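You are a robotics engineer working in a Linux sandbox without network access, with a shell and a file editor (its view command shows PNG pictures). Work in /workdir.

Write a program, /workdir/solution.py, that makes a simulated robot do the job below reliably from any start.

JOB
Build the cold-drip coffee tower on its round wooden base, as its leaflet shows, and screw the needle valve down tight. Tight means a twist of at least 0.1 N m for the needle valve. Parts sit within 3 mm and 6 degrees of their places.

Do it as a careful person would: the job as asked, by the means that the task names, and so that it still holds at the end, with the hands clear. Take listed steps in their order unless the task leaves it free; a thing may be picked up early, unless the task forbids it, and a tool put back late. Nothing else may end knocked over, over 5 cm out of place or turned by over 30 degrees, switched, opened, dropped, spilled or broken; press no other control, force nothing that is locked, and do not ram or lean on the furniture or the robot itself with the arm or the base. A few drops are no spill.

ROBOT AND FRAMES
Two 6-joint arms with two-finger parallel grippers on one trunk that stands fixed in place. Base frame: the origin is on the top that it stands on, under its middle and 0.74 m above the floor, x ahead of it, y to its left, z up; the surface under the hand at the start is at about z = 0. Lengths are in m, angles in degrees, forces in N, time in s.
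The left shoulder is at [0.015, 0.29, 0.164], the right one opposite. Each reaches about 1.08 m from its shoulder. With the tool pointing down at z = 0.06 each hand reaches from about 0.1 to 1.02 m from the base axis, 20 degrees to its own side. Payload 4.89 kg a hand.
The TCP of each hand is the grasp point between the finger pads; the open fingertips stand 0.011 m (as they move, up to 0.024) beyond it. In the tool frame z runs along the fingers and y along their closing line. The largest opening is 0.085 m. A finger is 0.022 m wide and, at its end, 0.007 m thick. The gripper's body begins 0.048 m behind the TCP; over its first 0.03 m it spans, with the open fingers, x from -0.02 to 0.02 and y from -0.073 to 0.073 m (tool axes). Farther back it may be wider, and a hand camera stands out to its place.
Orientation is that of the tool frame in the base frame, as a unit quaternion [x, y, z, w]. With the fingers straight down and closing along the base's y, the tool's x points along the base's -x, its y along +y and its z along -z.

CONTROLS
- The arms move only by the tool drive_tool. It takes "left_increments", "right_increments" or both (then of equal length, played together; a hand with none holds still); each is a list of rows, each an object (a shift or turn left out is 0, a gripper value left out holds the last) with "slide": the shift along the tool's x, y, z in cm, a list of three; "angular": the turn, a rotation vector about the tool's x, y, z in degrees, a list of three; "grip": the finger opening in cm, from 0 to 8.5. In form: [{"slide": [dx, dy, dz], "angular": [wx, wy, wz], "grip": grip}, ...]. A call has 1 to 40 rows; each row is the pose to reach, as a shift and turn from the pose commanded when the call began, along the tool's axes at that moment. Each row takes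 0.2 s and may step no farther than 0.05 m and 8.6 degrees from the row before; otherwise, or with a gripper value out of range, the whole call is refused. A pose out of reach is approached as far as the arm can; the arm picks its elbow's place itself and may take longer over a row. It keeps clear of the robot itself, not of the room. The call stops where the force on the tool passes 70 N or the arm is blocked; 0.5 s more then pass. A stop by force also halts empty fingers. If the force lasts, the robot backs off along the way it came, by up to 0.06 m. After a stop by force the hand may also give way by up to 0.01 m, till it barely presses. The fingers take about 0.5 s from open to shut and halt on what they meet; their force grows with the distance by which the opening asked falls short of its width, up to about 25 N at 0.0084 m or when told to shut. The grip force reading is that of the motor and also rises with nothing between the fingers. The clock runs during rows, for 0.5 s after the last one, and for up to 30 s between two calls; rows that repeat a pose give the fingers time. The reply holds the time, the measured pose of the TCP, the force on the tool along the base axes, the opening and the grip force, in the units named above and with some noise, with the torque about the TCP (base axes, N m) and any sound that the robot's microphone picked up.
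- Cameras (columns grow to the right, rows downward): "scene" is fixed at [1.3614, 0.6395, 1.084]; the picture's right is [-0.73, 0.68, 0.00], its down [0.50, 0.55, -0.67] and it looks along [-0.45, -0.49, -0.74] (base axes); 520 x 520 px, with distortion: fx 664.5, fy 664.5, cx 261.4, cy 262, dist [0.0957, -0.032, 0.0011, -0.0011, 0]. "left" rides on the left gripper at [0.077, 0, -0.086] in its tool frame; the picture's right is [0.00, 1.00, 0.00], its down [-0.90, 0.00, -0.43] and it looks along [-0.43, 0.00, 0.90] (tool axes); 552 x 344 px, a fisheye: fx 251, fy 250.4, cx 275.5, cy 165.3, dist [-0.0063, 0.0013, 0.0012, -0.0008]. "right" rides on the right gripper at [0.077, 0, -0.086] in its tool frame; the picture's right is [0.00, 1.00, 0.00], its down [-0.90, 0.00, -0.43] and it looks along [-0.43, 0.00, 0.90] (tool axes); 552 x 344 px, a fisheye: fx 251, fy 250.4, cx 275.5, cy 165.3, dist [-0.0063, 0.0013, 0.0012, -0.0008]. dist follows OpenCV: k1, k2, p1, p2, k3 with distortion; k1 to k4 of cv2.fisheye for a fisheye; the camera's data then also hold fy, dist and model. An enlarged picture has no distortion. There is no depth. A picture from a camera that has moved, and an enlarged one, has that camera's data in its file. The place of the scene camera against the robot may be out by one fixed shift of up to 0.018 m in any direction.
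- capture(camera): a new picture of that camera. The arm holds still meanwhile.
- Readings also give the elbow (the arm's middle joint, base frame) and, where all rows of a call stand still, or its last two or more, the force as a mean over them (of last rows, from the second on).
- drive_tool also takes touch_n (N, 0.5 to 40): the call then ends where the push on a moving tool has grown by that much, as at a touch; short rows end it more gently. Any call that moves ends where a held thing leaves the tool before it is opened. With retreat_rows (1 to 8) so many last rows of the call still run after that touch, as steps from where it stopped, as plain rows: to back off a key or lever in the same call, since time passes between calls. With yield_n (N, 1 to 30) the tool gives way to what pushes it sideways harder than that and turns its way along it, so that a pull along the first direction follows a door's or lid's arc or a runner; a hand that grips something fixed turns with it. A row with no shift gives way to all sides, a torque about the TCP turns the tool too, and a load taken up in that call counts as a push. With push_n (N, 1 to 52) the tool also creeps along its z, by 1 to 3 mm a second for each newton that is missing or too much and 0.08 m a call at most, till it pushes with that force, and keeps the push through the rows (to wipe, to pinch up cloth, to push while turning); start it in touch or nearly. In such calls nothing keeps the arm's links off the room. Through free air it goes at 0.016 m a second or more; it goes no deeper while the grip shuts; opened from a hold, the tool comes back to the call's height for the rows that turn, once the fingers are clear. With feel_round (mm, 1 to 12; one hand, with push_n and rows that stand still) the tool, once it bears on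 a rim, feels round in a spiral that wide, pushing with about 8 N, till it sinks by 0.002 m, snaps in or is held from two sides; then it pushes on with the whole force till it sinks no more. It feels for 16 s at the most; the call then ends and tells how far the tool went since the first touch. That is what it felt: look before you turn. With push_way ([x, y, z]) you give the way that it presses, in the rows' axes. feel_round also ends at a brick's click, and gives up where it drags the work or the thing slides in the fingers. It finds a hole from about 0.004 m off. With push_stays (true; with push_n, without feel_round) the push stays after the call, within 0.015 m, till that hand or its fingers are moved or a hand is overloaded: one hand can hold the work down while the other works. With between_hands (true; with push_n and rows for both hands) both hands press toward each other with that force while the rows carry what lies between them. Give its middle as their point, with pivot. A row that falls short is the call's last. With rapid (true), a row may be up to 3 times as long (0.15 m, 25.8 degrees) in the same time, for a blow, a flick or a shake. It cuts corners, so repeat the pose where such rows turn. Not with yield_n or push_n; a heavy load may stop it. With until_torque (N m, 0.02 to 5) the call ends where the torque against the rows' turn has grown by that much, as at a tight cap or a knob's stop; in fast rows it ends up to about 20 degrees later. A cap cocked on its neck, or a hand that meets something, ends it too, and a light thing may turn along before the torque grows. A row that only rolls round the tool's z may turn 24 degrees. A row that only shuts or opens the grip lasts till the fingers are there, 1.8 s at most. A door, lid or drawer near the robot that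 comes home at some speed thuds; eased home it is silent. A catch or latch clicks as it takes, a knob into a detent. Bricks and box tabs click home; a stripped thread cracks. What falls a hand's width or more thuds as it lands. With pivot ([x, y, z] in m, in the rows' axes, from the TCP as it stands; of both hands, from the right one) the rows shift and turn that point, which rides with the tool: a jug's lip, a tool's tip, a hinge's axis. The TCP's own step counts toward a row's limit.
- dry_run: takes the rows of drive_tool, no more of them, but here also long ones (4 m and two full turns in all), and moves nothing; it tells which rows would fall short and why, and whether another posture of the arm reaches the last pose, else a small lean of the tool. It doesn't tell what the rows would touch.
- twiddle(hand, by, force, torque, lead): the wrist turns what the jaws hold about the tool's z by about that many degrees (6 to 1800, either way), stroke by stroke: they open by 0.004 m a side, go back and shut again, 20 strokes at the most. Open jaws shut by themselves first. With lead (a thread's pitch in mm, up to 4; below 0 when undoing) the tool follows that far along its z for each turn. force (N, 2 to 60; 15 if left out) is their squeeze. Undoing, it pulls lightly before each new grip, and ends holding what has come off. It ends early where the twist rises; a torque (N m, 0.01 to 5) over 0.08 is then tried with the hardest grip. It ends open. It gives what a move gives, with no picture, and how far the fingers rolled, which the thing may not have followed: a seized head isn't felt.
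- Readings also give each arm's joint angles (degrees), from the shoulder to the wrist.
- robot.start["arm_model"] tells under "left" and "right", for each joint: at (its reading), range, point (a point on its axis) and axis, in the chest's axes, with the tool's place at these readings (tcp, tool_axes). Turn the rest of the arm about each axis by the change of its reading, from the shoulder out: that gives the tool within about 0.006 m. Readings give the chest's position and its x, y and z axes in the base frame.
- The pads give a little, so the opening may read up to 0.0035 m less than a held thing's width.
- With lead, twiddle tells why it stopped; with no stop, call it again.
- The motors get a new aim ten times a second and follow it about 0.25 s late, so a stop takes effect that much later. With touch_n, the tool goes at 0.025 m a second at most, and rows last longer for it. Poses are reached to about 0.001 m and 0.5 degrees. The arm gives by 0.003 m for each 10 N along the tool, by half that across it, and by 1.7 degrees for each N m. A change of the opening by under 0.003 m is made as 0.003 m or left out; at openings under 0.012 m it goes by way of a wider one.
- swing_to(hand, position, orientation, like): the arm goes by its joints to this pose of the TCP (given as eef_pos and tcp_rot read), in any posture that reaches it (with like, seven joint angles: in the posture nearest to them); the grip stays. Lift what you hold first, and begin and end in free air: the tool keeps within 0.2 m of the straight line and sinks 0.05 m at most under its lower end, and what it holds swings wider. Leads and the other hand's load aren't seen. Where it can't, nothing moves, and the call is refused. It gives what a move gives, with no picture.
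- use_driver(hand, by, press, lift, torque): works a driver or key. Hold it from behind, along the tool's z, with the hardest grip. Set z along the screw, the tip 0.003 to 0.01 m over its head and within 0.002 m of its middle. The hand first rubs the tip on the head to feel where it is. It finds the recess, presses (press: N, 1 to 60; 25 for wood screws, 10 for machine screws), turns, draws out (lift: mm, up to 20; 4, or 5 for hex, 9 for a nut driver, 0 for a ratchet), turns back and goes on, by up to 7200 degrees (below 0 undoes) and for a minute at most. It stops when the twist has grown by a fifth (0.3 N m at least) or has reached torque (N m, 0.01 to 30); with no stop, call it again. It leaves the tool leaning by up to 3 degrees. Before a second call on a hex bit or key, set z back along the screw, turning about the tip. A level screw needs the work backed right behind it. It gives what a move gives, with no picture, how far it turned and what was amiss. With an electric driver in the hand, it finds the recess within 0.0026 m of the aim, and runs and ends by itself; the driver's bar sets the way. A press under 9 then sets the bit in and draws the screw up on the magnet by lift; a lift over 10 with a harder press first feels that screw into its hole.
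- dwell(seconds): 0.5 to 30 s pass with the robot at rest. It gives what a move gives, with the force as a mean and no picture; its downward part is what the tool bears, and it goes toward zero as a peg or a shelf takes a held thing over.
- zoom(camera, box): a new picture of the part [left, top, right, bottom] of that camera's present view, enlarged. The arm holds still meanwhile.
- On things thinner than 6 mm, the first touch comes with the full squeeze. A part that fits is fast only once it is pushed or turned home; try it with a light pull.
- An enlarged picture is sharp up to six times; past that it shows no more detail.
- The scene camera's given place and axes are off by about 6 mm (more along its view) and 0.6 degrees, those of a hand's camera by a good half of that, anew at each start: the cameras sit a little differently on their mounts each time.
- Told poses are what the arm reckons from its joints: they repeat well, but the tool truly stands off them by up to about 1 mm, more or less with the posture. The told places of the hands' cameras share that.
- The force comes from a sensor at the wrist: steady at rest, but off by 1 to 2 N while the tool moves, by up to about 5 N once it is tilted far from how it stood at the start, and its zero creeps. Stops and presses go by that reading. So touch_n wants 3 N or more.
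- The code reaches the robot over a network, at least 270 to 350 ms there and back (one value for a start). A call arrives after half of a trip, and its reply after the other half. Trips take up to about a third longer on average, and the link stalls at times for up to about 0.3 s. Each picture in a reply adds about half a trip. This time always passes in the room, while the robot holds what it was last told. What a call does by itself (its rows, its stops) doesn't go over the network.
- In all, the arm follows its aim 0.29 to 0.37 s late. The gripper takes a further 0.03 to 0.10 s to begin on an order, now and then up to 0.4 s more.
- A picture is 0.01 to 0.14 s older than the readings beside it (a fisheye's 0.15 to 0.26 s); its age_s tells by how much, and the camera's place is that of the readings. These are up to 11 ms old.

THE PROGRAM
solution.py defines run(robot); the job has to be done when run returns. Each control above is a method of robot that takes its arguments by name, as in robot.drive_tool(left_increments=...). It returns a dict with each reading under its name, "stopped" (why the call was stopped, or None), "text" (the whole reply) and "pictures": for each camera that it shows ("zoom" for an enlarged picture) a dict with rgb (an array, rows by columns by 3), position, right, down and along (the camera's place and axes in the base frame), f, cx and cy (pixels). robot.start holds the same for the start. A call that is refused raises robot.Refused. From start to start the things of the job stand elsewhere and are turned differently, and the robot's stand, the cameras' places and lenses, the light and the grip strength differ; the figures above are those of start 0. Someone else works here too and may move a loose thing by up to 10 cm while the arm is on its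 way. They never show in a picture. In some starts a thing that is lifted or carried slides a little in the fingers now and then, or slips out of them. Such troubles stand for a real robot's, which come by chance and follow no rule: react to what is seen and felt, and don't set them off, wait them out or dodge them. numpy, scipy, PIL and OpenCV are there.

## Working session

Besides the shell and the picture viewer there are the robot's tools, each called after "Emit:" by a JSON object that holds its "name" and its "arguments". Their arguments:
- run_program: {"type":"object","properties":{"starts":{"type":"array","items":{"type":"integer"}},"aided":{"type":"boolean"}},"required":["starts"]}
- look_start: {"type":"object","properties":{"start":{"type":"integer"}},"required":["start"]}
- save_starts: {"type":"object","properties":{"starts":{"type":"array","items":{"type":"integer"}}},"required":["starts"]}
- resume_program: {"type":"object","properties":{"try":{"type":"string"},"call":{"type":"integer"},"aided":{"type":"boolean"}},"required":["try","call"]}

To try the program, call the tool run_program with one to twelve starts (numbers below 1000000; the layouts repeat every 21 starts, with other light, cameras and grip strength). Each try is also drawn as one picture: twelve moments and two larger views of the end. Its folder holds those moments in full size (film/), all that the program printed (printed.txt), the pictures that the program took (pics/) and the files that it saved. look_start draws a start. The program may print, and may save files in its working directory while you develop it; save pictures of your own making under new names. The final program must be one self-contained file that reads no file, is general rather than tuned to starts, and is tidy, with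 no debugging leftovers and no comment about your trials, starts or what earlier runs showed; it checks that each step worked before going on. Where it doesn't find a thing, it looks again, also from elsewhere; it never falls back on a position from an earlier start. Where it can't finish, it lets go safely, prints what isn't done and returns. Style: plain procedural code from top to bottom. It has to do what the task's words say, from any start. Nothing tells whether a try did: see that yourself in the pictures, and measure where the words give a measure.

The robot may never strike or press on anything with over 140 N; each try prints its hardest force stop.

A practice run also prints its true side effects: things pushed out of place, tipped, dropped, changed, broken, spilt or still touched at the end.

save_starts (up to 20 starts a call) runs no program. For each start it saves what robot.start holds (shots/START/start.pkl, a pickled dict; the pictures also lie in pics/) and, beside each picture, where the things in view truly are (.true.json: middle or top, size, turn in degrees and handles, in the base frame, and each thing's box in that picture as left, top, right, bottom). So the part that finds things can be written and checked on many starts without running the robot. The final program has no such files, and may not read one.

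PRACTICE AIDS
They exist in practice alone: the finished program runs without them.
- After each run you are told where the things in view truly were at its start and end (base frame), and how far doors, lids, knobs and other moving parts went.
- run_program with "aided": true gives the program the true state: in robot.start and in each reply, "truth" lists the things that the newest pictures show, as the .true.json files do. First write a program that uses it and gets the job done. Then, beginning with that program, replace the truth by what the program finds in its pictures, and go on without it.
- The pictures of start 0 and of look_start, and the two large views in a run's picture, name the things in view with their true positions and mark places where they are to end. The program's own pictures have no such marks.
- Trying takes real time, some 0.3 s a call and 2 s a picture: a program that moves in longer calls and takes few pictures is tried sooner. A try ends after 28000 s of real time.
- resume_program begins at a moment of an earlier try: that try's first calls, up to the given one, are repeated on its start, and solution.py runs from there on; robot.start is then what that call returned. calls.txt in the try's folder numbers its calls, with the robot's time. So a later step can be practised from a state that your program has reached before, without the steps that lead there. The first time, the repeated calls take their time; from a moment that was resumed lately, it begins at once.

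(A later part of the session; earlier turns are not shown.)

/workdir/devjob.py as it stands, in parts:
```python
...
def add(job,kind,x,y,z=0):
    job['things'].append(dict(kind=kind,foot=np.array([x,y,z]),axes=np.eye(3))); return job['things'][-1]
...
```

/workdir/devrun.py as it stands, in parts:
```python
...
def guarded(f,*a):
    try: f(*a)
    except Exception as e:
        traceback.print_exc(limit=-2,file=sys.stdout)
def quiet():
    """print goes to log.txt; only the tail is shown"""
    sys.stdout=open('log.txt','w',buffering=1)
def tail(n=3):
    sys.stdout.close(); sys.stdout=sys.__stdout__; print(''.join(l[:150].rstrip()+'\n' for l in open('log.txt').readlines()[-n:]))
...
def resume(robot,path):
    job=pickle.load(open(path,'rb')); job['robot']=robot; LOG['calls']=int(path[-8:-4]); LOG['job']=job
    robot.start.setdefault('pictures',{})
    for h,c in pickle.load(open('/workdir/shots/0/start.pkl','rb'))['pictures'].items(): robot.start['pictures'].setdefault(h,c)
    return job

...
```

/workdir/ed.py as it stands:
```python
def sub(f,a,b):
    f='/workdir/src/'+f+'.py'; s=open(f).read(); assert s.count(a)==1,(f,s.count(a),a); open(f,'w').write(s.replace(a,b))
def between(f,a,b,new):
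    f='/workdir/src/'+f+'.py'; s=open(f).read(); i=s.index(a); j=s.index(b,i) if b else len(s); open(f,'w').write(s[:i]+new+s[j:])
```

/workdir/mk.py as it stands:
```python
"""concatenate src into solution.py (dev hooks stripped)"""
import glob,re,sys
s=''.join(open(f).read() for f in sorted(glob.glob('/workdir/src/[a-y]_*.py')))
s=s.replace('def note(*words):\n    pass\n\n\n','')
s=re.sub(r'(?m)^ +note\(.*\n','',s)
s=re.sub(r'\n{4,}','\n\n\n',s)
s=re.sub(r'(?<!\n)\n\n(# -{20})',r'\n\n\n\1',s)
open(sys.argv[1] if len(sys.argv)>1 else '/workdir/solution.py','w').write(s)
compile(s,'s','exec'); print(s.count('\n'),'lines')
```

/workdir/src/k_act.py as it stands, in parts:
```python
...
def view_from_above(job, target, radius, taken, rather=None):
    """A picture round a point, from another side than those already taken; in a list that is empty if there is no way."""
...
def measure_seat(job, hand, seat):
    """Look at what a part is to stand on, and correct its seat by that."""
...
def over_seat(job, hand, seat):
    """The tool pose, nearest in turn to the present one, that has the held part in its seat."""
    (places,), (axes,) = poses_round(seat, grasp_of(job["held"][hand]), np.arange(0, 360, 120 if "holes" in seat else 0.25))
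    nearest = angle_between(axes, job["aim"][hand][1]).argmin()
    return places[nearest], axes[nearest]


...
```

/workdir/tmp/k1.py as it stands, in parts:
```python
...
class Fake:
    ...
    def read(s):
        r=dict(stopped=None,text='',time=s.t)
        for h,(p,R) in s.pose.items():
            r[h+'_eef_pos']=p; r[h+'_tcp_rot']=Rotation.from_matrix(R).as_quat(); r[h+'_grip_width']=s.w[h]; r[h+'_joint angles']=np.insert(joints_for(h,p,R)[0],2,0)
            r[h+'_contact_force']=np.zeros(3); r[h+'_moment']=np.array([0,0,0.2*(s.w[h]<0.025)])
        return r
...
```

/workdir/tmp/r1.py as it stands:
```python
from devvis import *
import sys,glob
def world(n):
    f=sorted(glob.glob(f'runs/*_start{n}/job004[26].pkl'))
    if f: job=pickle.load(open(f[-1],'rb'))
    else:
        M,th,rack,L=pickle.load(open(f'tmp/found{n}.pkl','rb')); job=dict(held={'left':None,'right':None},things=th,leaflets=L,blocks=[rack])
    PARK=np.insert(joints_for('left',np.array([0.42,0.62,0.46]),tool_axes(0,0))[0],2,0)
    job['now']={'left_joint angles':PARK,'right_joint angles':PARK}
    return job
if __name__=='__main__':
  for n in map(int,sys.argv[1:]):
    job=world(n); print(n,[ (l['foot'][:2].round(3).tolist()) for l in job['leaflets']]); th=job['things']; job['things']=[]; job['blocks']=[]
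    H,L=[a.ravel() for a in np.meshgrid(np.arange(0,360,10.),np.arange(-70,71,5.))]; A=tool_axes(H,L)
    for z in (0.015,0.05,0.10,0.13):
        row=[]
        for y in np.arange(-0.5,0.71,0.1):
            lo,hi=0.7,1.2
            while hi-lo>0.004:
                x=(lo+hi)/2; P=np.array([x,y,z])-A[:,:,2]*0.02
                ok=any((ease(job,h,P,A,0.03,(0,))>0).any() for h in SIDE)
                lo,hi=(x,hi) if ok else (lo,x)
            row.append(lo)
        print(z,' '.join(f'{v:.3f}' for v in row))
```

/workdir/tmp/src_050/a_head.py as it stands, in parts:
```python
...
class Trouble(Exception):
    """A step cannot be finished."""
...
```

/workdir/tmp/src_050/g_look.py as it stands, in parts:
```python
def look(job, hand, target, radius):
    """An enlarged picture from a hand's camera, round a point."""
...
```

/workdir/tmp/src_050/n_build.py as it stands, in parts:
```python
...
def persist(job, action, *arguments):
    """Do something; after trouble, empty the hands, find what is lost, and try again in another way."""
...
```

```bash
cd /workdir && cat > tmp/e52.py <<'E'
import sys; sys.path.insert(0,'/workdir')
from ed import sub
sub('k_act','''    """Look at what a part is to stand on, and correct its seat by that."""
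    for support in seat["on"]:
''','''    """Look at what a part is to stand on, and correct its seat by that; gives the supports that it does not see."""
    unseen = []
    for support in seat["on"]:
''')
sub('k_act','''            raise Trouble("the base is not where it was")
''','''            raise Trouble("the base is not where it was")
        else:
            unseen.append(support)
''')
sub('k_act','''.argmin(), :2]


def find_socket''','''.argmin(), :2]
    return unseen


def find_socket''')
sub('k_act','''[[-0.035], [0.035]], MM''','''[[-0.045], [0.045]], MM''')
sub('k_act','''[look(job, hand, socket["foot"], 0.05)] if from_here else view_from_above(job, socket["foot"], 0.05, [], hand)''',
 '''[look(job, hand, socket["foot"], 0.06)] if from_here else view_from_above(job, socket["foot"], 0.06, [], hand)''')
sub('k_act','''        measure_seat(job, hand, seat)
        p, axes = over_seat(job, hand, seat)
''','''        unseen = measure_seat(job, hand, seat)
        may_search = number < 2 and seat["on"] and seat["on"][0]["kind"] == "socket"
        if may_search and unseen:
            find_socket(job, hand, seat["on"][0], from_here=number == 0)
            continue
        p, axes = over_seat(job, hand, seat)
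''')
sub('k_act','''        if number < 2 and seat["on"] and seat["on"][0]["kind"] == "socket":
            find_socket(job, hand, seat["on"][0], from_here=number == 0)
    raise''','''        if may_search:
            find_socket(job, hand, seat["on"][0], from_here=number == 0)
    raise''')
E
./py tmp/e52.py; cat devjob.py | head -20; cat > solution.py <<'E'
import sys; sys.path.insert(0,'/workdir')
from devrun import *
def go(robot):
    job=resume(robot,'/workdir/runs/050_start58/job0648.pkl'); persist(job,screw_down); print('DONE')
def run(robot):
    quiet(); guarded(go,robot); tail(1)
E
(timeout 500 ./py tmp/k1.py 4 > tmp/k1.out 2>&1 &)
```

```text
import sys; sys.path.insert(0,'/workdir')
from dev import np,cv2,json,pickle,time,project,ray,onz,tri,load
import glob
for _f in sorted(glob.glob('/workdir/src/[a-y]_*.py')): exec(compile(open(_f).read(),_f,'exec'))
NAMES={'tower base':'base','tower post':'post','brass finial':'finial','tower ring':'ring','small carafe':'carafe','drip funnel':'funnel','amber coffee chamber':'chamber','stemmed filter':'filter'}
def leaflets(dx,dy,cold=(0.477,0.15,0)):
    return [dict(ridge=(0.597+dx,-0.31+dy),facing=180,width=0.42),dict(ridge=(0.597+dx,0.635+dy),facing=180,width=0.42),dict(ridge=(cold[0]+dx,cold[1]+dy),facing=cold[2],width=0.42),dict(ridge=(0.49+dx,-0.75+dy),facing=0,width=0.36)]
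def truth_things(truth):
    return [dict(kind=NAMES[t['name']],foot=np.array([*t['centre'][:2],t['foot_top_z'][0]]),axes=turned(t['yaw']+90),yaw=t['yaw']) for t in truth]
def add(job,kind,x,y,z=0):
    job['things'].append(dict(kind=kind,foot=np.array([x,y,z]),axes=np.eye(3))); return job['things'][-1]
def of(job,kind): return [t for t in job['things'] if t['kind']==kind]
def rep(job,h,r,tag=''):
    p,R=tcp(job,h); a=job['aim'][h]
    ex=[l for l in r['text'].split('\n') if not l.startswith(('left_','right_','chest','time','left joints','right joints'))]
    print(f"{tag} t={r.get('time')} {h[0]} p={p} e={((p-a[0])*1000).round(1)} {Rotation.from_matrix(R@a[1].T).as_rotvec(degrees=True).round(1)} F={r.get(h+'_contact_force')} M={r.get(h+'_moment')} w={r.get(h+'_grip_width')} gf={r.get(h+'_gripper_force')} {ex}")
def zoom_at(job,name,P,rad):
    if name=='scene': c=job['robot'].start['pictures']['scene'] if 'sc' not in job else job['sc']; W=H=520
    else:
        p,R=tcp(job,name); W,H=552,344
```

Emit:
{"name": "resume_program", "arguments": {"try": "050_start58", "call": 648, "aided": true}}

```text
start 58: the program ran to its end; ended at 1850 s after 105 calls; force stops 0; side effects: none; picture: runs/051_start58/film.png
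truly, at the start (base frame, m): tower base middle [0.87, 0.14, 0.01], turned 90.0 degrees; tower post middle [0.783, -0.043, 0.07], turned 90.0 degrees; tower post middle [0.737, -0.169, 0.07], turned 90.0 degrees; tower post middle [0.737, -0.127, 0.07], turned 90.0 degrees; tower post middle [0.737, -0.085, 0.07], turned 90.0 degrees; tower post middle [0.737, -0.043, 0.07], turned 90.0 degrees; tower post middle [0.737, -0.001, 0.07], turned 90.0 degrees; brass finial middle [0.827, -0.006, 0.013], turned 56.0 degrees; brass finial middle [0.841, -0.095, 0.013], turned -106.0 degrees; brass finial middle [0.913, -0.115, 0.013], turned 15.0 degrees; tower ring middle [0.952, 0.497, 0.01], turned -100.0 degrees; tower ring middle [0.779, 0.489, 0.01], turned 3.0 degrees; small carafe middle [0.858, 0.353, 0.036], turned -98.0 degrees; drip funnel middle [0.985, 0.272, 0.009], turned 5.0 degrees; amber coffee chamber middle [0.899, 0.264, 0.033], turned -3.0 degrees; stemmed filter middle [0.751, 0.15, 0.027], turned 10.0 degrees
truly, at the end (base frame, m): tower base middle [0.87, 0.14, 0.01], turned 90.0 degrees; tower post middle [0.898, 0.092, 0.182], turned 160.0 degrees; tower post middle [0.816, 0.14, 0.182], turned 89.0 degrees; tower post middle [0.898, 0.187, 0.068], turned 100.0 degrees; tower post middle [0.897, 0.092, 0.067], turned 150.0 degrees; tower post middle [0.815, 0.14, 0.068], turned 109.0 degrees; tower post middle [0.898, 0.188, 0.182], turned 169.0 degrees; brass finial middle [0.898, 0.188, 0.254], turned 141.0 degrees; brass finial middle [0.816, 0.14, 0.254], turned -130.0 degrees; brass finial middle [0.898, 0.093, 0.254], turned -4.0 degrees; tower ring middle [0.87, 0.14, 0.125], turned -150.0 degrees; tower ring middle [0.871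, 0.14, 0.24], turned -150.0 degrees; small carafe middle [0.869, 0.141, 0.052], turned -100.0 degrees; drip funnel middle [0.868, 0.141, 0.09], turned 3.0 degrees; amber coffee chamber middle [0.871, 0.141, 0.14], turned 77.0 degrees; stemmed filter middle [0.87, 0.14, 0.138], turned 81.0 degrees
DONE
```

```bash
cd /workdir; grep -v "drive" runs/051_start58/log.txt | cut -c1-150; grep until runs/051_start58/log.txt | cut -c1-120 | head -30; cat tmp/k1.out | tail -20
```

```text
plan screw worth=5.25 holder=right hand=left [100.0 95.0 90.0 85.0 80.0 75.0 70.0 65.0 60.0 55.0 50.0 45.0 40.0 35.0 30.0]
   @call 648 t 1585.6
  001 top lid agree 0.74 view 0.68 d=[-2.6 -3.1 1.6] rot=[0.0 0.0 0.0] at [866.0 135.7 298.2]
  TRUTH @651 post now at [815 140 182]
  TRUTH @651 post now at [897 188 182]
  TRUTH @651 finial now at [897 188 254]
  TRUTH @651 finial now at [814 140 254]
  TRUTH @651 ring now at [870 140 240]
  002 top needle agree 0.72 view 0.52 d=[1.0 4.2 -0.3] rot=[0.0 0.0 0.0] at [869.6 143.0 238.1]
  stroke 69.98 False 0
  centre [870.6 141.1 238.4]
  stroke 70.06 False -0.04
  centre [871.3 141.3 238.4]
  stroke 70.1 False -0.015
  centre [871.2 141.8 238.4]
  stroke 70.16 False -0.025
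  centre [871.1 141.6 238.4]
  stroke 69.84 False -0.04
  centre [871.1 141.7 238.4]
  stroke 70.1 False -0.055
  centre [871.0 141.6 238.4]
  stroke 70.01 False -0.045
  centre [871.1 141.7 238.4]
  stroke 70.12 False -0.02
  centre [871.0 141.7 238.4]
  stroke 70.09 False 0.015
  centre [871.1 141.7 238.4]
  stroke 70.1 False -0.055
  centre [870.9 141.8 238.4]
  stroke 69.98 False -0.035
  centre [870.9 141.7 238.4]
  stroke 69.98 False -0.035
  centre [870.8 141.5 238.4]
  stroke 69.96 False 0.015
  centre [870.9 141.7 238.4]
  stroke 69.92 False 0
  centre [871.0 142.0 238.4]
  stroke 29.79 False 0.04
  centre [871.1 141.6 238.4]
  stroke 29.99 False 0.05
  centre [871.4 141.4 238.4]
  stroke 29.87 False 0.04
  centre [872.0 141.6 238.4]
  stroke 29.71 False 0.195
  stroke 7.868 True -0.095
  stroke 9.378 False 0.185
  stroke 9.369 False 0.17
  stroke 9.397 False 0.27
  stroke 9.148 False 0.36
DONE
      657 drive l until_torque z=342.5 F=[6.5 2.8 0.5] M=[0.16 0.17 -0.16] w=21.6 g=36 
      661 drive l until_torque z=342.4 F=[3.3 3.3 2.6] M=[0.10 0.26 -0.19] w=21.6 g=36 
      665 drive l until_torque z=341.9 F=[1.1 1.3 2.9] M=[0.02 0.34 -0.20] w=22.1 g=36 
      669 drive l until_torque z=342.2 F=[2.7 0.1 3.8] M=[0.03 0.23 -0.19] w=22.1 g=36 
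      673 drive l until_torque z=342.1 F=[2.5 1.3 4.3] M=[0.01 0.28 -0.23] w=22.1 g=36 
      677 drive l until_torque z=341.8 F=[2.8 0.1 4.5] M=[0.04 0.32 -0.24] w=22.1 g=36 
      681 drive l until_torque z=341.8 F=[2.7 0.7 3.8] M=[-0.03 0.24 -0.19] w=22.1 g=35 
      685 drive l until_torque z=341.9 F=[2.3 0.0 3.0] M=[-0.04 0.33 -0.21] w=22.1 g=36 
      689 drive l until_torque z=341.3 F=[3.3 0.9 4.0] M=[-0.03 0.26 -0.15] w=22.1 g=36 
      693 drive l until_torque z=341.1 F=[2.1 0.3 3.2] M=[0.04 0.26 -0.22] w=21.6 g=36 
      697 drive l until_torque z=340.8 F=[2.6 -0.2 4.0] M=[0.04 0.28 -0.19] w=21.6 g=36 
      701 drive l until_torque z=340.7 F=[2.8 -0.1 4.1] M=[0.10 0.27 -0.19] w=21.6 g=36 
      705 drive l until_torque z=340.8 F=[2.9 0.6 3.8] M=[0.02 0.32 -0.17] w=21.6 g=36 
      709 drive l until_torque z=340.7 F=[1.8 1.4 3.7] M=[0.08 0.18 -0.17] w=21.6 g=35 
      713 drive l until_torque z=340.6 F=[2.4 1.8 4.7] M=[0.07 0.22 -0.08] w=22.1 g=36 
      717 drive l until_torque z=340.7 F=[2.2 2.5 4.5] M=[0.07 0.20 -0.06] w=22.1 g=36 
      721 drive l until_torque z=340.8 F=[1.1 3.7 4.2] M=[0.01 0.23 -0.07] w=21.6 g=36 
      725 drive l until_torque z=340.5 F=[0.3 1.7 4.4] M=[0.11 0.18 0.08] w=21.6 g=36 
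      729 drive l until_torque z=340.7 F=[-0.4 2.1 2.0] M=[0.00 0.14 -0.17] w=21.6 g=36 stopped in row 5 (left hand): th
L 4 base [0.827 0.024]
   plan pull lid right [1.] [150.] [0.] [-38.97 -22.5 ]
   staged 5 s
   screw 5.7
Traceback (most recent call last):
  File "/workdir/src/m_screw.py", line 80, in turn_till_tight
    stalled = turn_through(turns if needle["turned"] + turns[0] - turns[-1] < THREAD - 90 else slow, until_torque=STALL)[0]
              ~~~~~~~~~~~~^^^^^^^^^^^^^^^^^^^^^^^^^^^^^^^^^^^^^^^^^^^^^^^^^^^^^^^^^^^^^^^^^^^^^^^^^^^^^^^^^^^^^^^^^^^^^^
  File "/workdir/src/m_screw.py", line 74, in turn_through
    note("centre", needle["foot"] * 1000)
    ~~~~^^^^^^^^^^^^^^^^^^^^^^^^^^^^^^^^^
  File "/workdir/tmp/k1.py", line 39, in note
    if w[0]=='screw': print('   screw',round(w[1]['worth'],1)); return
       ^^^^^^^^^^^^^
ValueError: The truth value of an array with more than one element is ambiguous. Use a.any() or a.all()
   built 19 calls 354 t 695 cpu 31
```

```bash
cd /workdir && ./py mk.py && wc solution.py && grep -n "note\|open(\|pickle\|truth" solution.py | head; grep -n '"number"\|number=' solution.py | cut -c1-200; for d in runs/050_start* runs/046_start* runs/043_start* runs/051*; do echo $d $(stat -c '%y' $d/calls.txt | cut -c12-19) $(ls -tr --time-style=+%T -l $d/*.pkl $d/pics/* 2>/dev/null | head -1 | awk '{print $6}') $(wc -l < $d/calls.txt); done; ./py -m pyflakes solution.py 2>&1 | head; nproc
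```

```text
2103 lines
  2103  15679 118910 solution.py
1076:                    best = {"merit": merits.max(), "hand": hand, "number": grasp, "grasp": [g[grasp] for g in grasps_for(thing["kind"])],
runs/050_start42 00:00:00 00:00:00 695
runs/050_start46 00:00:00 00:00:00 699
runs/050_start49 00:00:00 00:00:00 717
runs/050_start54 00:00:00 00:00:00 600
runs/050_start55 00:00:00 00:00:00 829
runs/050_start58 00:00:00 00:00:00 843
runs/046_start22 00:00:00 00:00:00 665
runs/046_start26 00:00:00 00:00:00 583
runs/046_start30 00:00:00 00:00:00 597
runs/046_start32 00:00:00 00:00:00 686
runs/046_start39 00:00:00 00:00:00 651
runs/046_start40 00:00:00 00:00:00 729
runs/043_start22 00:00:00 00:00:00 954
runs/043_start29 00:00:00 00:00:00 615
runs/043_start32 00:00:00 00:00:00 598
runs/043_start36 00:00:00 00:00:00 731
runs/043_start39 00:00:00 00:00:00 802
runs/043_start40 00:00:00 00:00:00 616
runs/051_start58 00:00:00 00:00:00 753
python3.13: No module named pyflakes
2
```

```bash
cd /workdir && sed -i 's/"hand": hand, "number": grasp, "grasp"/"hand": hand, "grasp"/' src/i_plan.py && sed -i 's/note("centre", needle\["foot"\] \* 1000)/note("centre", *(needle["foot"] * 1000))/' src/m_screw.py && ./py mk.py && cat > tmp/unused.py <<'E'
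import ast,collections,builtins
src=open('/workdir/solution.py').read(); T=ast.parse(src)
loads=collections.Counter(n.id for n in ast.walk(T) if isinstance(n,ast.Name) and isinstance(n.ctx,ast.Load))
top=set()
for n in T.body:
    if isinstance(n,(ast.FunctionDef,ast.ClassDef)): top.add(n.name)
    elif isinstance(n,ast.Assign):
        for t in n.targets: top|={x.id for x in ast.walk(t) if isinstance(x,ast.Name)}
    elif isinstance(n,(ast.Import,ast.ImportFrom)): top|={(a.asname or a.name) for a in n.names}
print('unused top',[k for k in top if not loads[k]])
for f in T.body:
    if isinstance(f,ast.FunctionDef):
        st={x.id for x in ast.walk(f) if isinstance(x,ast.Name) and isinstance(x.ctx,(ast.Store,ast.Del))}|{a.arg for x in ast.walk(f) if isinstance(x,ast.arguments) for a in x.args+([x.vararg] if x.vararg else [])+([x.kwarg] if x.kwarg else [])}|{x.name for x in ast.walk(f) if isinstance(x,(ast.FunctionDef,ast.ExceptHandler)) and x is not f and x.name}
        ld={x.id for x in ast.walk(f) if isinstance(x,ast.Name) and isinstance(x.ctx,ast.Load)}
        u=[k for k in st-ld if k!='_']; und=[k for k in ld-st-top if not hasattr(builtins,k)]
        if u or und: print(f.name,'unused',u,'undefined',und)
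E
./py tmp/unused.py; sed -n 1,30p solution.py; timeout 200 ./py tmp/k1.py 4 2>&1 | tail -8; cp solution.py tmp/solution_052.py; cp -r src tmp/src_052
```

```text
2103 lines
unused top ['run']
"""Build the cold-drip coffee tower in the order of its leaflet and screw the needle valve tight.

The hands' cameras find the parts by fitting their outlines. Every grasp and every way is checked against a model of the arms
and of the table. Parts that no hand can take where they stand are first carried nearer, or slid nearer with the needle's tip.
Each part is looked at before it is taken, in the fingers, and in its seat. Lengths are in m unless said otherwise.
"""
import contextlib

import cv2
import numpy as np
from scipy import ndimage
from scipy.optimize import least_squares
from scipy.sparse.csgraph import dijkstra
from scipy.spatial.transform import Rotation

MM = 0.001
UP = np.array([0.0, 0.0, 1.0])
SIDE = {"left": 1.0, "right": -1.0}
OTHER = {"left": "right", "right": "left"}


class Trouble(Exception):
    """A step cannot be finished."""


class Slip(Trouble):
    """A part has left the fingers."""


class Missing(Exception):
L 4 base [0.827 0.024]
   plan pull lid right [1.] [150.] [0.] [-38.97 -22.5 ]
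   staged 4 s
   screw 5.7
   centre 826.8 24.0 238.4
   centre 826.8 24.0 238.4
   built 19 calls 858 t 1541 cpu 33
```

Emit:
{"name": "run_program", "arguments": {"starts": [20,60,61,63,64,65]}}

```text
start 20: the program ran to its end; ended at 1216 s after 513 calls; force stops 0; side effects: none; picture: runs/052_start20/film.png
truly, at the start (base frame, m): tower base middle [0.825, 0.176, 0.01], turned 92.0 degrees; tower post middle [0.767, -0.056, 0.07], turned 82.0 degrees; tower post middle [0.704, -0.174, 0.07], turned 82.0 degrees; tower post middle [0.71, -0.132, 0.07], turned 82.0 degrees; tower post middle [0.716, -0.091, 0.07], turned 82.0 degrees; tower post middle [0.722, -0.049, 0.07], turned 82.0 degrees; tower post middle [0.728, -0.008, 0.07], turned 82.0 degrees; brass finial middle [0.952, -0.107, 0.013], turned -7.0 degrees; brass finial middle [0.959, 0.144, 0.013], turned 3.0 degrees; brass finial middle [0.809, -0.033, 0.009], turned -102.0 degrees; tower ring middle [0.897, 0.522, 0.01], turned 167.0 degrees; tower ring middle [0.73, 0.475, 0.01], turned 90.0 degrees; small carafe middle [0.705, 0.321, 0.036], turned -65.0 degrees; drip funnel middle [0.962, 0.365, 0.009], turned 139.0 degrees; amber coffee chamber middle [0.866, 0.348, 0.033], turned 47.0 degrees; stemmed filter middle [0.967, 0.269, 0.027], turned 171.0 degrees
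truly, at the end (base frame, m): tower base middle [0.826, 0.176, 0.01], turned 92.0 degrees; tower post middle [0.772, 0.175, 0.182], turned 83.0 degrees; tower post middle [0.855, 0.129, 0.068], turned 84.0 degrees; tower post middle [0.852, 0.224, 0.068], turned 84.0 degrees; tower post middle [0.772, 0.174, 0.068], turned 83.0 degrees; tower post middle [0.855, 0.13, 0.182], turned 155.0 degrees; tower post middle [0.853, 0.224, 0.182], turned 123.0 degrees; brass finial middle [0.855, 0.129, 0.254], turned 4.0 degrees; brass finial middle [0.853, 0.225, 0.254], turned -93.0 degrees; brass finial middle [0.772, 0.175, 0.254], turned -37.0 degrees; tower ring middle [0.827, 0.176, 0.24], turned -149.0 degrees; tower ring middle [0.826, 0.176, 0.125], turned 91.0 degrees; small carafe middle [0.825, 0.176, 0.052], turned -64.0 degrees; drip funnel middle [0.825, 0.175, 0.09], turned 141.0 degrees; amber coffee chamber middle [0.826, 0.176, 0.14], turned 49.0 degrees; stemmed filter middle [0.826, 0.176, 0.138], turned 175.0 degrees
The finial is found, fallen over.
Trying again, because the finial has moved.
The finial is found, fallen over.
The tower is built and the needle valve is tight.

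start 60: the program ran to its end; ended at 1319 s after 637 calls; force stops 0; side effects: none; picture: runs/052_start60/film.png
truly, at the start (base frame, m): tower base middle [0.87, 0.14, 0.01], turned 90.0 degrees; tower post middle [0.785, -0.041, 0.07], turned 87.0 degrees; tower post middle [0.733, -0.164, 0.07], turned 87.0 degrees; tower post middle [0.735, -0.122, 0.07], turned 87.0 degrees; tower post middle [0.737, -0.08, 0.07], turned 87.0 degrees; tower post middle [0.739, -0.038, 0.07], turned 87.0 degrees; tower post middle [0.741, 0.004, 0.07], turned 87.0 degrees; brass finial middle [0.839, -0.027, 0.013], turned 10.0 degrees; brass finial middle [0.859, -0.157, 0.013], turned -133.0 degrees; brass finial middle [0.771, 0.075, 0.013], turned -118.0 degrees; tower ring middle [1.005, 0.467, 0.01], turned -72.0 degrees; tower ring middle [0.804, 0.534, 0.01], turned 6.0 degrees; small carafe middle [0.771, 0.314, 0.036], turned 132.0 degrees; drip funnel middle [1.048, 0.125, 0.009], turned 3.0 degrees; amber coffee chamber middle [0.951, 0.286, 0.033], turned -37.0 degrees; stemmed filter middle [0.911, -0.043, 0.027], turned 86.0 degrees
truly, at the end (base frame, m): tower base middle [0.87, 0.14, 0.01], turned 90.0 degrees; tower post middle [0.897, 0.093, 0.182], turned 157.0 degrees; tower post middle [0.815, 0.141, 0.182], turned 86.0 degrees; tower post middle [0.898, 0.188, 0.068], turned 101.0 degrees; tower post middle [0.897, 0.093, 0.068], turned 137.0 degrees; tower post middle [0.815, 0.141, 0.068], turned 86.0 degrees; tower post middle [0.898, 0.188, 0.182], turned 165.0 degrees; brass finial middle [0.898, 0.188, 0.254], turned -107.0 degrees; brass finial middle [0.815, 0.141, 0.254], turned 180.0 degrees; brass finial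 middle [0.897, 0.093, 0.254], turned -46.0 degrees; tower ring middle [0.87, 0.141, 0.24], turned -31.0 degrees; tower ring middle [0.87, 0.14, 0.125], turned -150.0 degrees; small carafe middle [0.87, 0.14, 0.052], turned 142.0 degrees; drip funnel middle [0.87, 0.14, 0.09], turned 8.0 degrees; amber coffee chamber middle [0.87, 0.14, 0.14], turned -38.0 degrees; stemmed filter middle [0.871, 0.141, 0.138], turned 85.0 degrees
The funnel is found.
The tower is built and the needle valve is tight.

start 61: the program ran to its end; ended at 1656 s after 723 calls; force stops 0; side effects: none; picture: runs/052_start61/film.png
truly, at the start (base frame, m): tower base middle [0.866, 0.126, 0.01], turned 87.0 degrees; tower post middle [0.783, -0.043, 0.07], turned 90.0 degrees; tower post middle [0.737, -0.169, 0.07], turned 90.0 degrees; tower post middle [0.737, -0.127, 0.07], turned 90.0 degrees; tower post middle [0.737, -0.085, 0.07], turned 90.0 degrees; tower post middle [0.737, -0.043, 0.07], turned 90.0 degrees; tower post middle [0.737, -0.001, 0.07], turned 90.0 degrees; brass finial middle [0.751, 0.049, 0.013], turned -160.0 degrees; brass finial middle [0.792, -0.244, 0.009], turned -155.0 degrees; brass finial middle [0.886, -0.232, 0.013], turned -120.0 degrees; tower ring middle [0.961, 0.457, 0.01], turned -178.0 degrees; tower ring middle [0.793, 0.451, 0.01], turned 171.0 degrees; small carafe middle [0.756, 0.309, 0.036], turned 93.0 degrees; drip funnel middle [1.002, 0.144, 0.009], turned 86.0 degrees; amber coffee chamber middle [0.979, 0.288, 0.033], turned 151.0 degrees; stemmed filter middle [0.984, 0.067, 0.027], turned 35.0 degrees
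truly, at the end (base frame, m): tower base middle [0.866, 0.126, 0.01], turned 87.0 degrees; tower post middle [0.812, 0.13, 0.182], turned 87.0 degrees; tower post middle [0.891, 0.077, 0.182], turned 147.0 degrees; tower post middle [0.896, 0.172, 0.067], turned 92.0 degrees; tower post middle [0.891, 0.077, 0.068], turned 137.0 degrees; tower post middle [0.812, 0.129, 0.068], turned 87.0 degrees; tower post middle [0.897, 0.172, 0.182], turned 167.0 degrees; brass finial middle [0.896, 0.173, 0.254], turned -112.0 degrees; brass finial middle [0.812, 0.13, 0.254], turned -172.0 degrees; brass finial middle [0.891, 0.078, 0.254], turned -88.0 degrees; tower ring middle [0.866, 0.126, 0.125], turned -153.0 degrees; tower ring middle [0.867, 0.127, 0.24], turned -33.0 degrees; small carafe middle [0.866, 0.126, 0.052], turned 100.0 degrees; drip funnel middle [0.866, 0.126, 0.09], turned 88.0 degrees; amber coffee chamber middle [0.867, 0.126, 0.14], turned 137.0 degrees; stemmed filter middle [0.866, 0.126, 0.138], turned 36.0 degrees
Trying again, because the ring has slipped out of the fingers.
The ring is found.
Trying again, because the right hand cannot bring the vessel to its place.
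The tower is built and the needle valve is tight.

start 63: the program ran to its end; ended at 1257 s after 522 calls; force stops 0; side effects: none; picture: runs/052_start63/film.png
truly, at the start (base frame, m): tower base middle [0.797, -0.027, 0.01], turned 4.0 degrees; tower post middle [0.733, -0.193, 0.07], turned 90.0 degrees; tower post middle [0.687, -0.319, 0.07], turned 90.0 degrees; tower post middle [0.687, -0.277, 0.07], turned 90.0 degrees; tower post middle [0.687, -0.235, 0.07], turned 90.0 degrees; tower post middle [0.687, -0.193, 0.07], turned 90.0 degrees; tower post middle [0.687, -0.151, 0.07], turned 90.0 degrees; brass finial middle [0.795, -0.237, 0.013], turned 68.0 degrees; brass finial middle [0.805, -0.188, 0.013], turned -91.0 degrees; brass finial middle [0.663, 0.032, 0.013], turned -67.0 degrees; tower ring middle [0.946, 0.274, 0.01], turned 180.0 degrees; tower ring middle [0.752, 0.317, 0.01], turned -111.0 degrees; small carafe middle [0.774, 0.125, 0.036], turned 106.0 degrees; drip funnel middle [0.951, -0.019, 0.009], turned -165.0 degrees; amber coffee chamber middle [0.912, 0.106, 0.033], turned -37.0 degrees; stemmed filter middle [0.926, -0.118, 0.027], turned 155.0 degrees
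truly, at the end (base frame, m): tower base middle [0.796, -0.027, 0.01], turned 4.0 degrees; tower post middle [0.751, -0.057, 0.182], turned 93.0 degrees; tower post middle [0.845, -0.052, 0.068], turned 133.0 degrees; tower post middle [0.793, 0.027, 0.067], turned 125.0 degrees; tower post middle [0.751, -0.058, 0.067], turned 91.0 degrees; tower post middle [0.845, -0.052, 0.182], turned -157.0 degrees; tower post middle [0.793, 0.027, 0.182], turned 105.0 degrees; brass finial middle [0.75, -0.058, 0.254], turned 64.0 degrees; brass finial middle [0.845, -0.052, 0.254], turned 152.0 degrees; brass finial middle [0.793, 0.027, 0.254], turned -23.0 degrees; tower ring middle [0.796, -0.028, 0.125], turned 123.0 degrees; tower ring middle [0.796, -0.028, 0.24], turned 123.0 degrees; small carafe middle [0.796, -0.028, 0.052], turned 123.0 degrees; drip funnel middle [0.796, -0.027, 0.09], turned -157.0 degrees; amber coffee chamber middle [0.797, -0.028, 0.14], turned -33.0 degrees; stemmed filter middle [0.796, -0.027, 0.138], turned -109.0 degrees
The carafe is found.
Trying again, because the carafe has moved.
The tower is built and the needle valve is tight.

start 64: the program ran to its end; ended at 1494 s after 691 calls; force stops 0; side effects: none; picture: runs/052_start64/film.png
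truly, at the start (base frame, m): tower base middle [0.864, 0.204, 0.01], turned 102.0 degrees; tower post middle [0.791, 0.031, 0.07], turned 92.0 degrees; tower post middle [0.75, -0.096, 0.07], turned 92.0 degrees; tower post middle [0.749, -0.054, 0.07], turned 92.0 degrees; tower post middle [0.747, -0.012, 0.07], turned 92.0 degrees; tower post middle [0.745, 0.03, 0.07], turned 92.0 degrees; tower post middle [0.744, 0.072, 0.07], turned 92.0 degrees; brass finial middle [0.894, -0.127, 0.013], turned -111.0 degrees; brass finial middle [0.836, -0.028, 0.009], turned -88.0 degrees; brass finial middle [0.934, 0.064, 0.013], turned -129.0 degrees; tower ring middle [0.979, 0.467, 0.01], turned 16.0 degrees; tower ring middle [0.782, 0.545, 0.01], turned 97.0 degrees; small carafe middle [0.722, 0.373, 0.036], turned 101.0 degrees; drip funnel middle [0.934, 0.34, 0.009], turned 1.0 degrees; amber coffee chamber middle [0.83, 0.375, 0.033], turned 93.0 degrees; stemmed filter middle [0.861, 0.069, 0.027], turned -110.0 degrees
truly, at the end (base frame, m): tower base middle [0.864, 0.204, 0.01], turned 102.0 degrees; tower post middle [0.811, 0.192, 0.182], turned 94.0 degrees; tower post middle [0.901, 0.163, 0.068], turned 123.0 degrees; tower post middle [0.881, 0.256, 0.068], turned 94.0 degrees; tower post middle [0.811, 0.192, 0.067], turned 91.0 degrees; tower post middle [0.901, 0.163, 0.182], turned 174.0 degrees; tower post middle [0.881, 0.255, 0.182], turned 134.0 degrees; brass finial middle [0.81, 0.192, 0.254], turned -82.0 degrees; brass finial middle [0.881, 0.255, 0.254], turned -48.0 degrees; brass finial middle [0.901, 0.162, 0.254], turned -27.0 degrees; tower ring middle [0.864, 0.203, 0.24], turned -18.0 degrees; tower ring middle [0.864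, 0.204, 0.125], turned 102.0 degrees; small carafe middle [0.865, 0.204, 0.052], turned 103.0 degrees; drip funnel middle [0.865, 0.204, 0.09], turned 3.0 degrees; amber coffee chamber middle [0.865, 0.203, 0.14], turned 135.0 degrees; stemmed filter middle [0.864, 0.203, 0.138], turned -107.0 degrees
The sieve is found.
Trying again, because the sieve has moved.
The tower is built and the needle valve is tight.

start 65: the program ran to its end; ended at 1223 s after 542 calls; force stops 0; side effects: none; picture: runs/052_start65/film.png
truly, at the start (base frame, m): tower base middle [0.826, -0.033, 0.01], turned 89.0 degrees; tower post middle [0.733, -0.193, 0.07], turned 90.0 degrees; tower post middle [0.687, -0.319, 0.07], turned 90.0 degrees; tower post middle [0.687, -0.277, 0.07], turned 90.0 degrees; tower post middle [0.687, -0.235, 0.07], turned 90.0 degrees; tower post middle [0.687, -0.193, 0.07], turned 90.0 degrees; tower post middle [0.687, -0.151, 0.07], turned 90.0 degrees; brass finial middle [0.954, -0.31, 0.013], turned 90.0 degrees; brass finial middle [0.717, -0.025, 0.013], turned -33.0 degrees; brass finial middle [0.912, -0.147, 0.013], turned 102.0 degrees; tower ring middle [0.915, 0.307, 0.01], turned -94.0 degrees; tower ring middle [0.734, 0.327, 0.01], turned 89.0 degrees; small carafe middle [0.728, 0.16, 0.036], turned 86.0 degrees; drip funnel middle [0.952, 0.176, 0.009], turned -66.0 degrees; amber coffee chamber middle [0.858, 0.147, 0.033], turned 82.0 degrees; stemmed filter middle [0.854, -0.181, 0.027], turned -59.0 degrees
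truly, at the end (base frame, m): tower base middle [0.825, -0.033, 0.01], turned 89.0 degrees; tower post middle [0.769, -0.033, 0.182], turned 110.0 degrees; tower post middle [0.852, -0.081, 0.068], turned 120.0 degrees; tower post middle [0.77, -0.032, 0.068], turned 90.0 degrees; tower post middle [0.853, 0.014, 0.182], turned -121.0 degrees; tower post middle [0.851, -0.081, 0.182], turned -162.0 degrees; tower post middle [0.853, 0.014, 0.068], turned 150.0 degrees; brass finial middle [0.852, 0.014, 0.254], turned 82.0 degrees; brass finial middle [0.769, -0.033, 0.254], turned -31.0 degrees; brass finial middle [0.851, -0.081, 0.254], turned 92.0 degrees; tower ring middle [0.825, -0.034, 0.125], turned -151.0 degrees; tower ring middle [0.824, -0.034, 0.24], turned -151.0 degrees; small carafe middle [0.826, -0.033, 0.052], turned 175.0 degrees; drip funnel middle [0.826, -0.033, 0.09], turned -76.0 degrees; amber coffee chamber middle [0.826, -0.033, 0.14], turned -178.0 degrees; stemmed filter middle [0.826, -0.033, 0.138], turned -87.0 degrees
The tower is built and the needle valve is tight.
```

```bash
cd /workdir; ls runs/052_start20 runs/052_start20/film; cat mont.py | head -20
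```

```text
runs/052_start20:
calls.txt
film
film.png
pics
printed.txt
solution.py

runs/052_start20/film:
00_0s.png
01_39s.png
02_69s.png
03_165s.png
04_213s.png
05_304s.png
06_383s.png
07_539s.png
08_664s.png
09_920s.png
10_1080s.png
11_1216s.png
import sys
from PIL import Image
def mont(out, files, cols=3, scale=1.0):
    ims=[Image.open(f).convert('RGB') for f in files]
    if scale!=1: ims=[i.resize((int(i.width*scale),int(i.height*scale)),Image.LANCZOS) for i in ims]
    w=max(i.width for i in ims); h=max(i.height for i in ims)
    rows=(len(ims)+cols-1)//cols
    im=Image.new('RGB',(w*min(cols,len(ims)),h*rows))
    for k,i in enumerate(ims): im.paste(i,(w*(k%cols),h*(k//cols)))
    im.save(out)
if __name__=='__main__':
    mont(sys.argv[1],sys.argv[4:],int(sys.argv[2]),float(sys.argv[3]))
```

View /workdir/runs/052_start20/film.png

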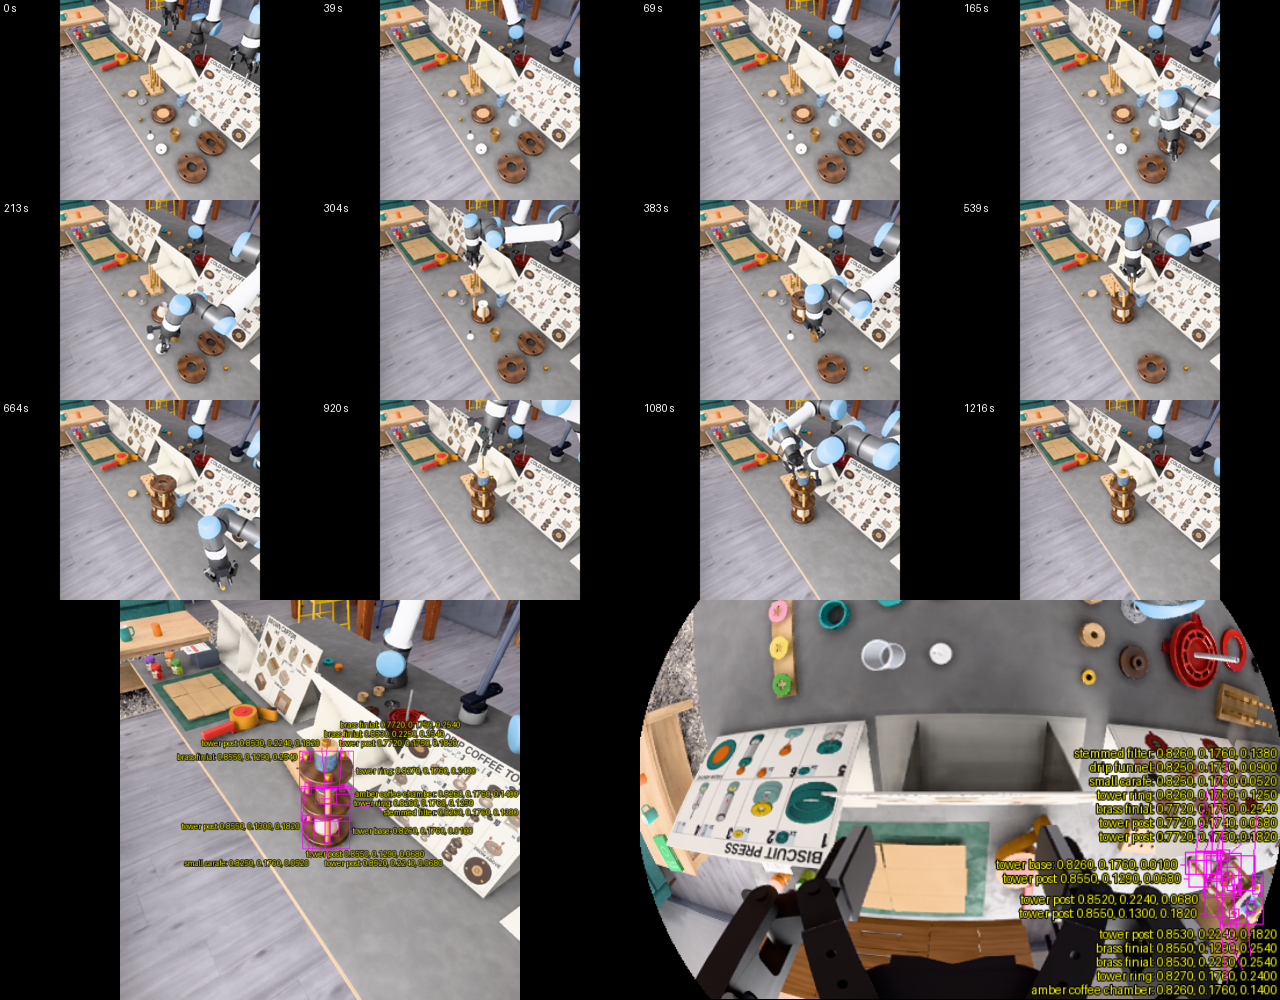

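```bash
cd /workdir && python3 mont.py tmp/end052.png 3 1.0 runs/052_start*/film/11*; ls runs/052_start61/pics | tail -5; grep -c "" runs/052_start*/calls.txt; tail -32 runs/052_start61/calls.txt | head -5
```

```text
674_zoom.png
677_zoom.json
677_zoom.png
681_zoom.json
681_zoom.png
runs/052_start20/calls.txt:513
runs/052_start60/calls.txt:637
runs/052_start61/calls.txt:723
runs/052_start63/calls.txt:522
runs/052_start64/calls.txt:691
runs/052_start65/calls.txt:542
692 1591.5 s drive_tool
693 1592.9 s drive_tool
694 1597.7 s drive_tool
695 1599.1 s drive_tool
696 1602.4 s drive_tool
```

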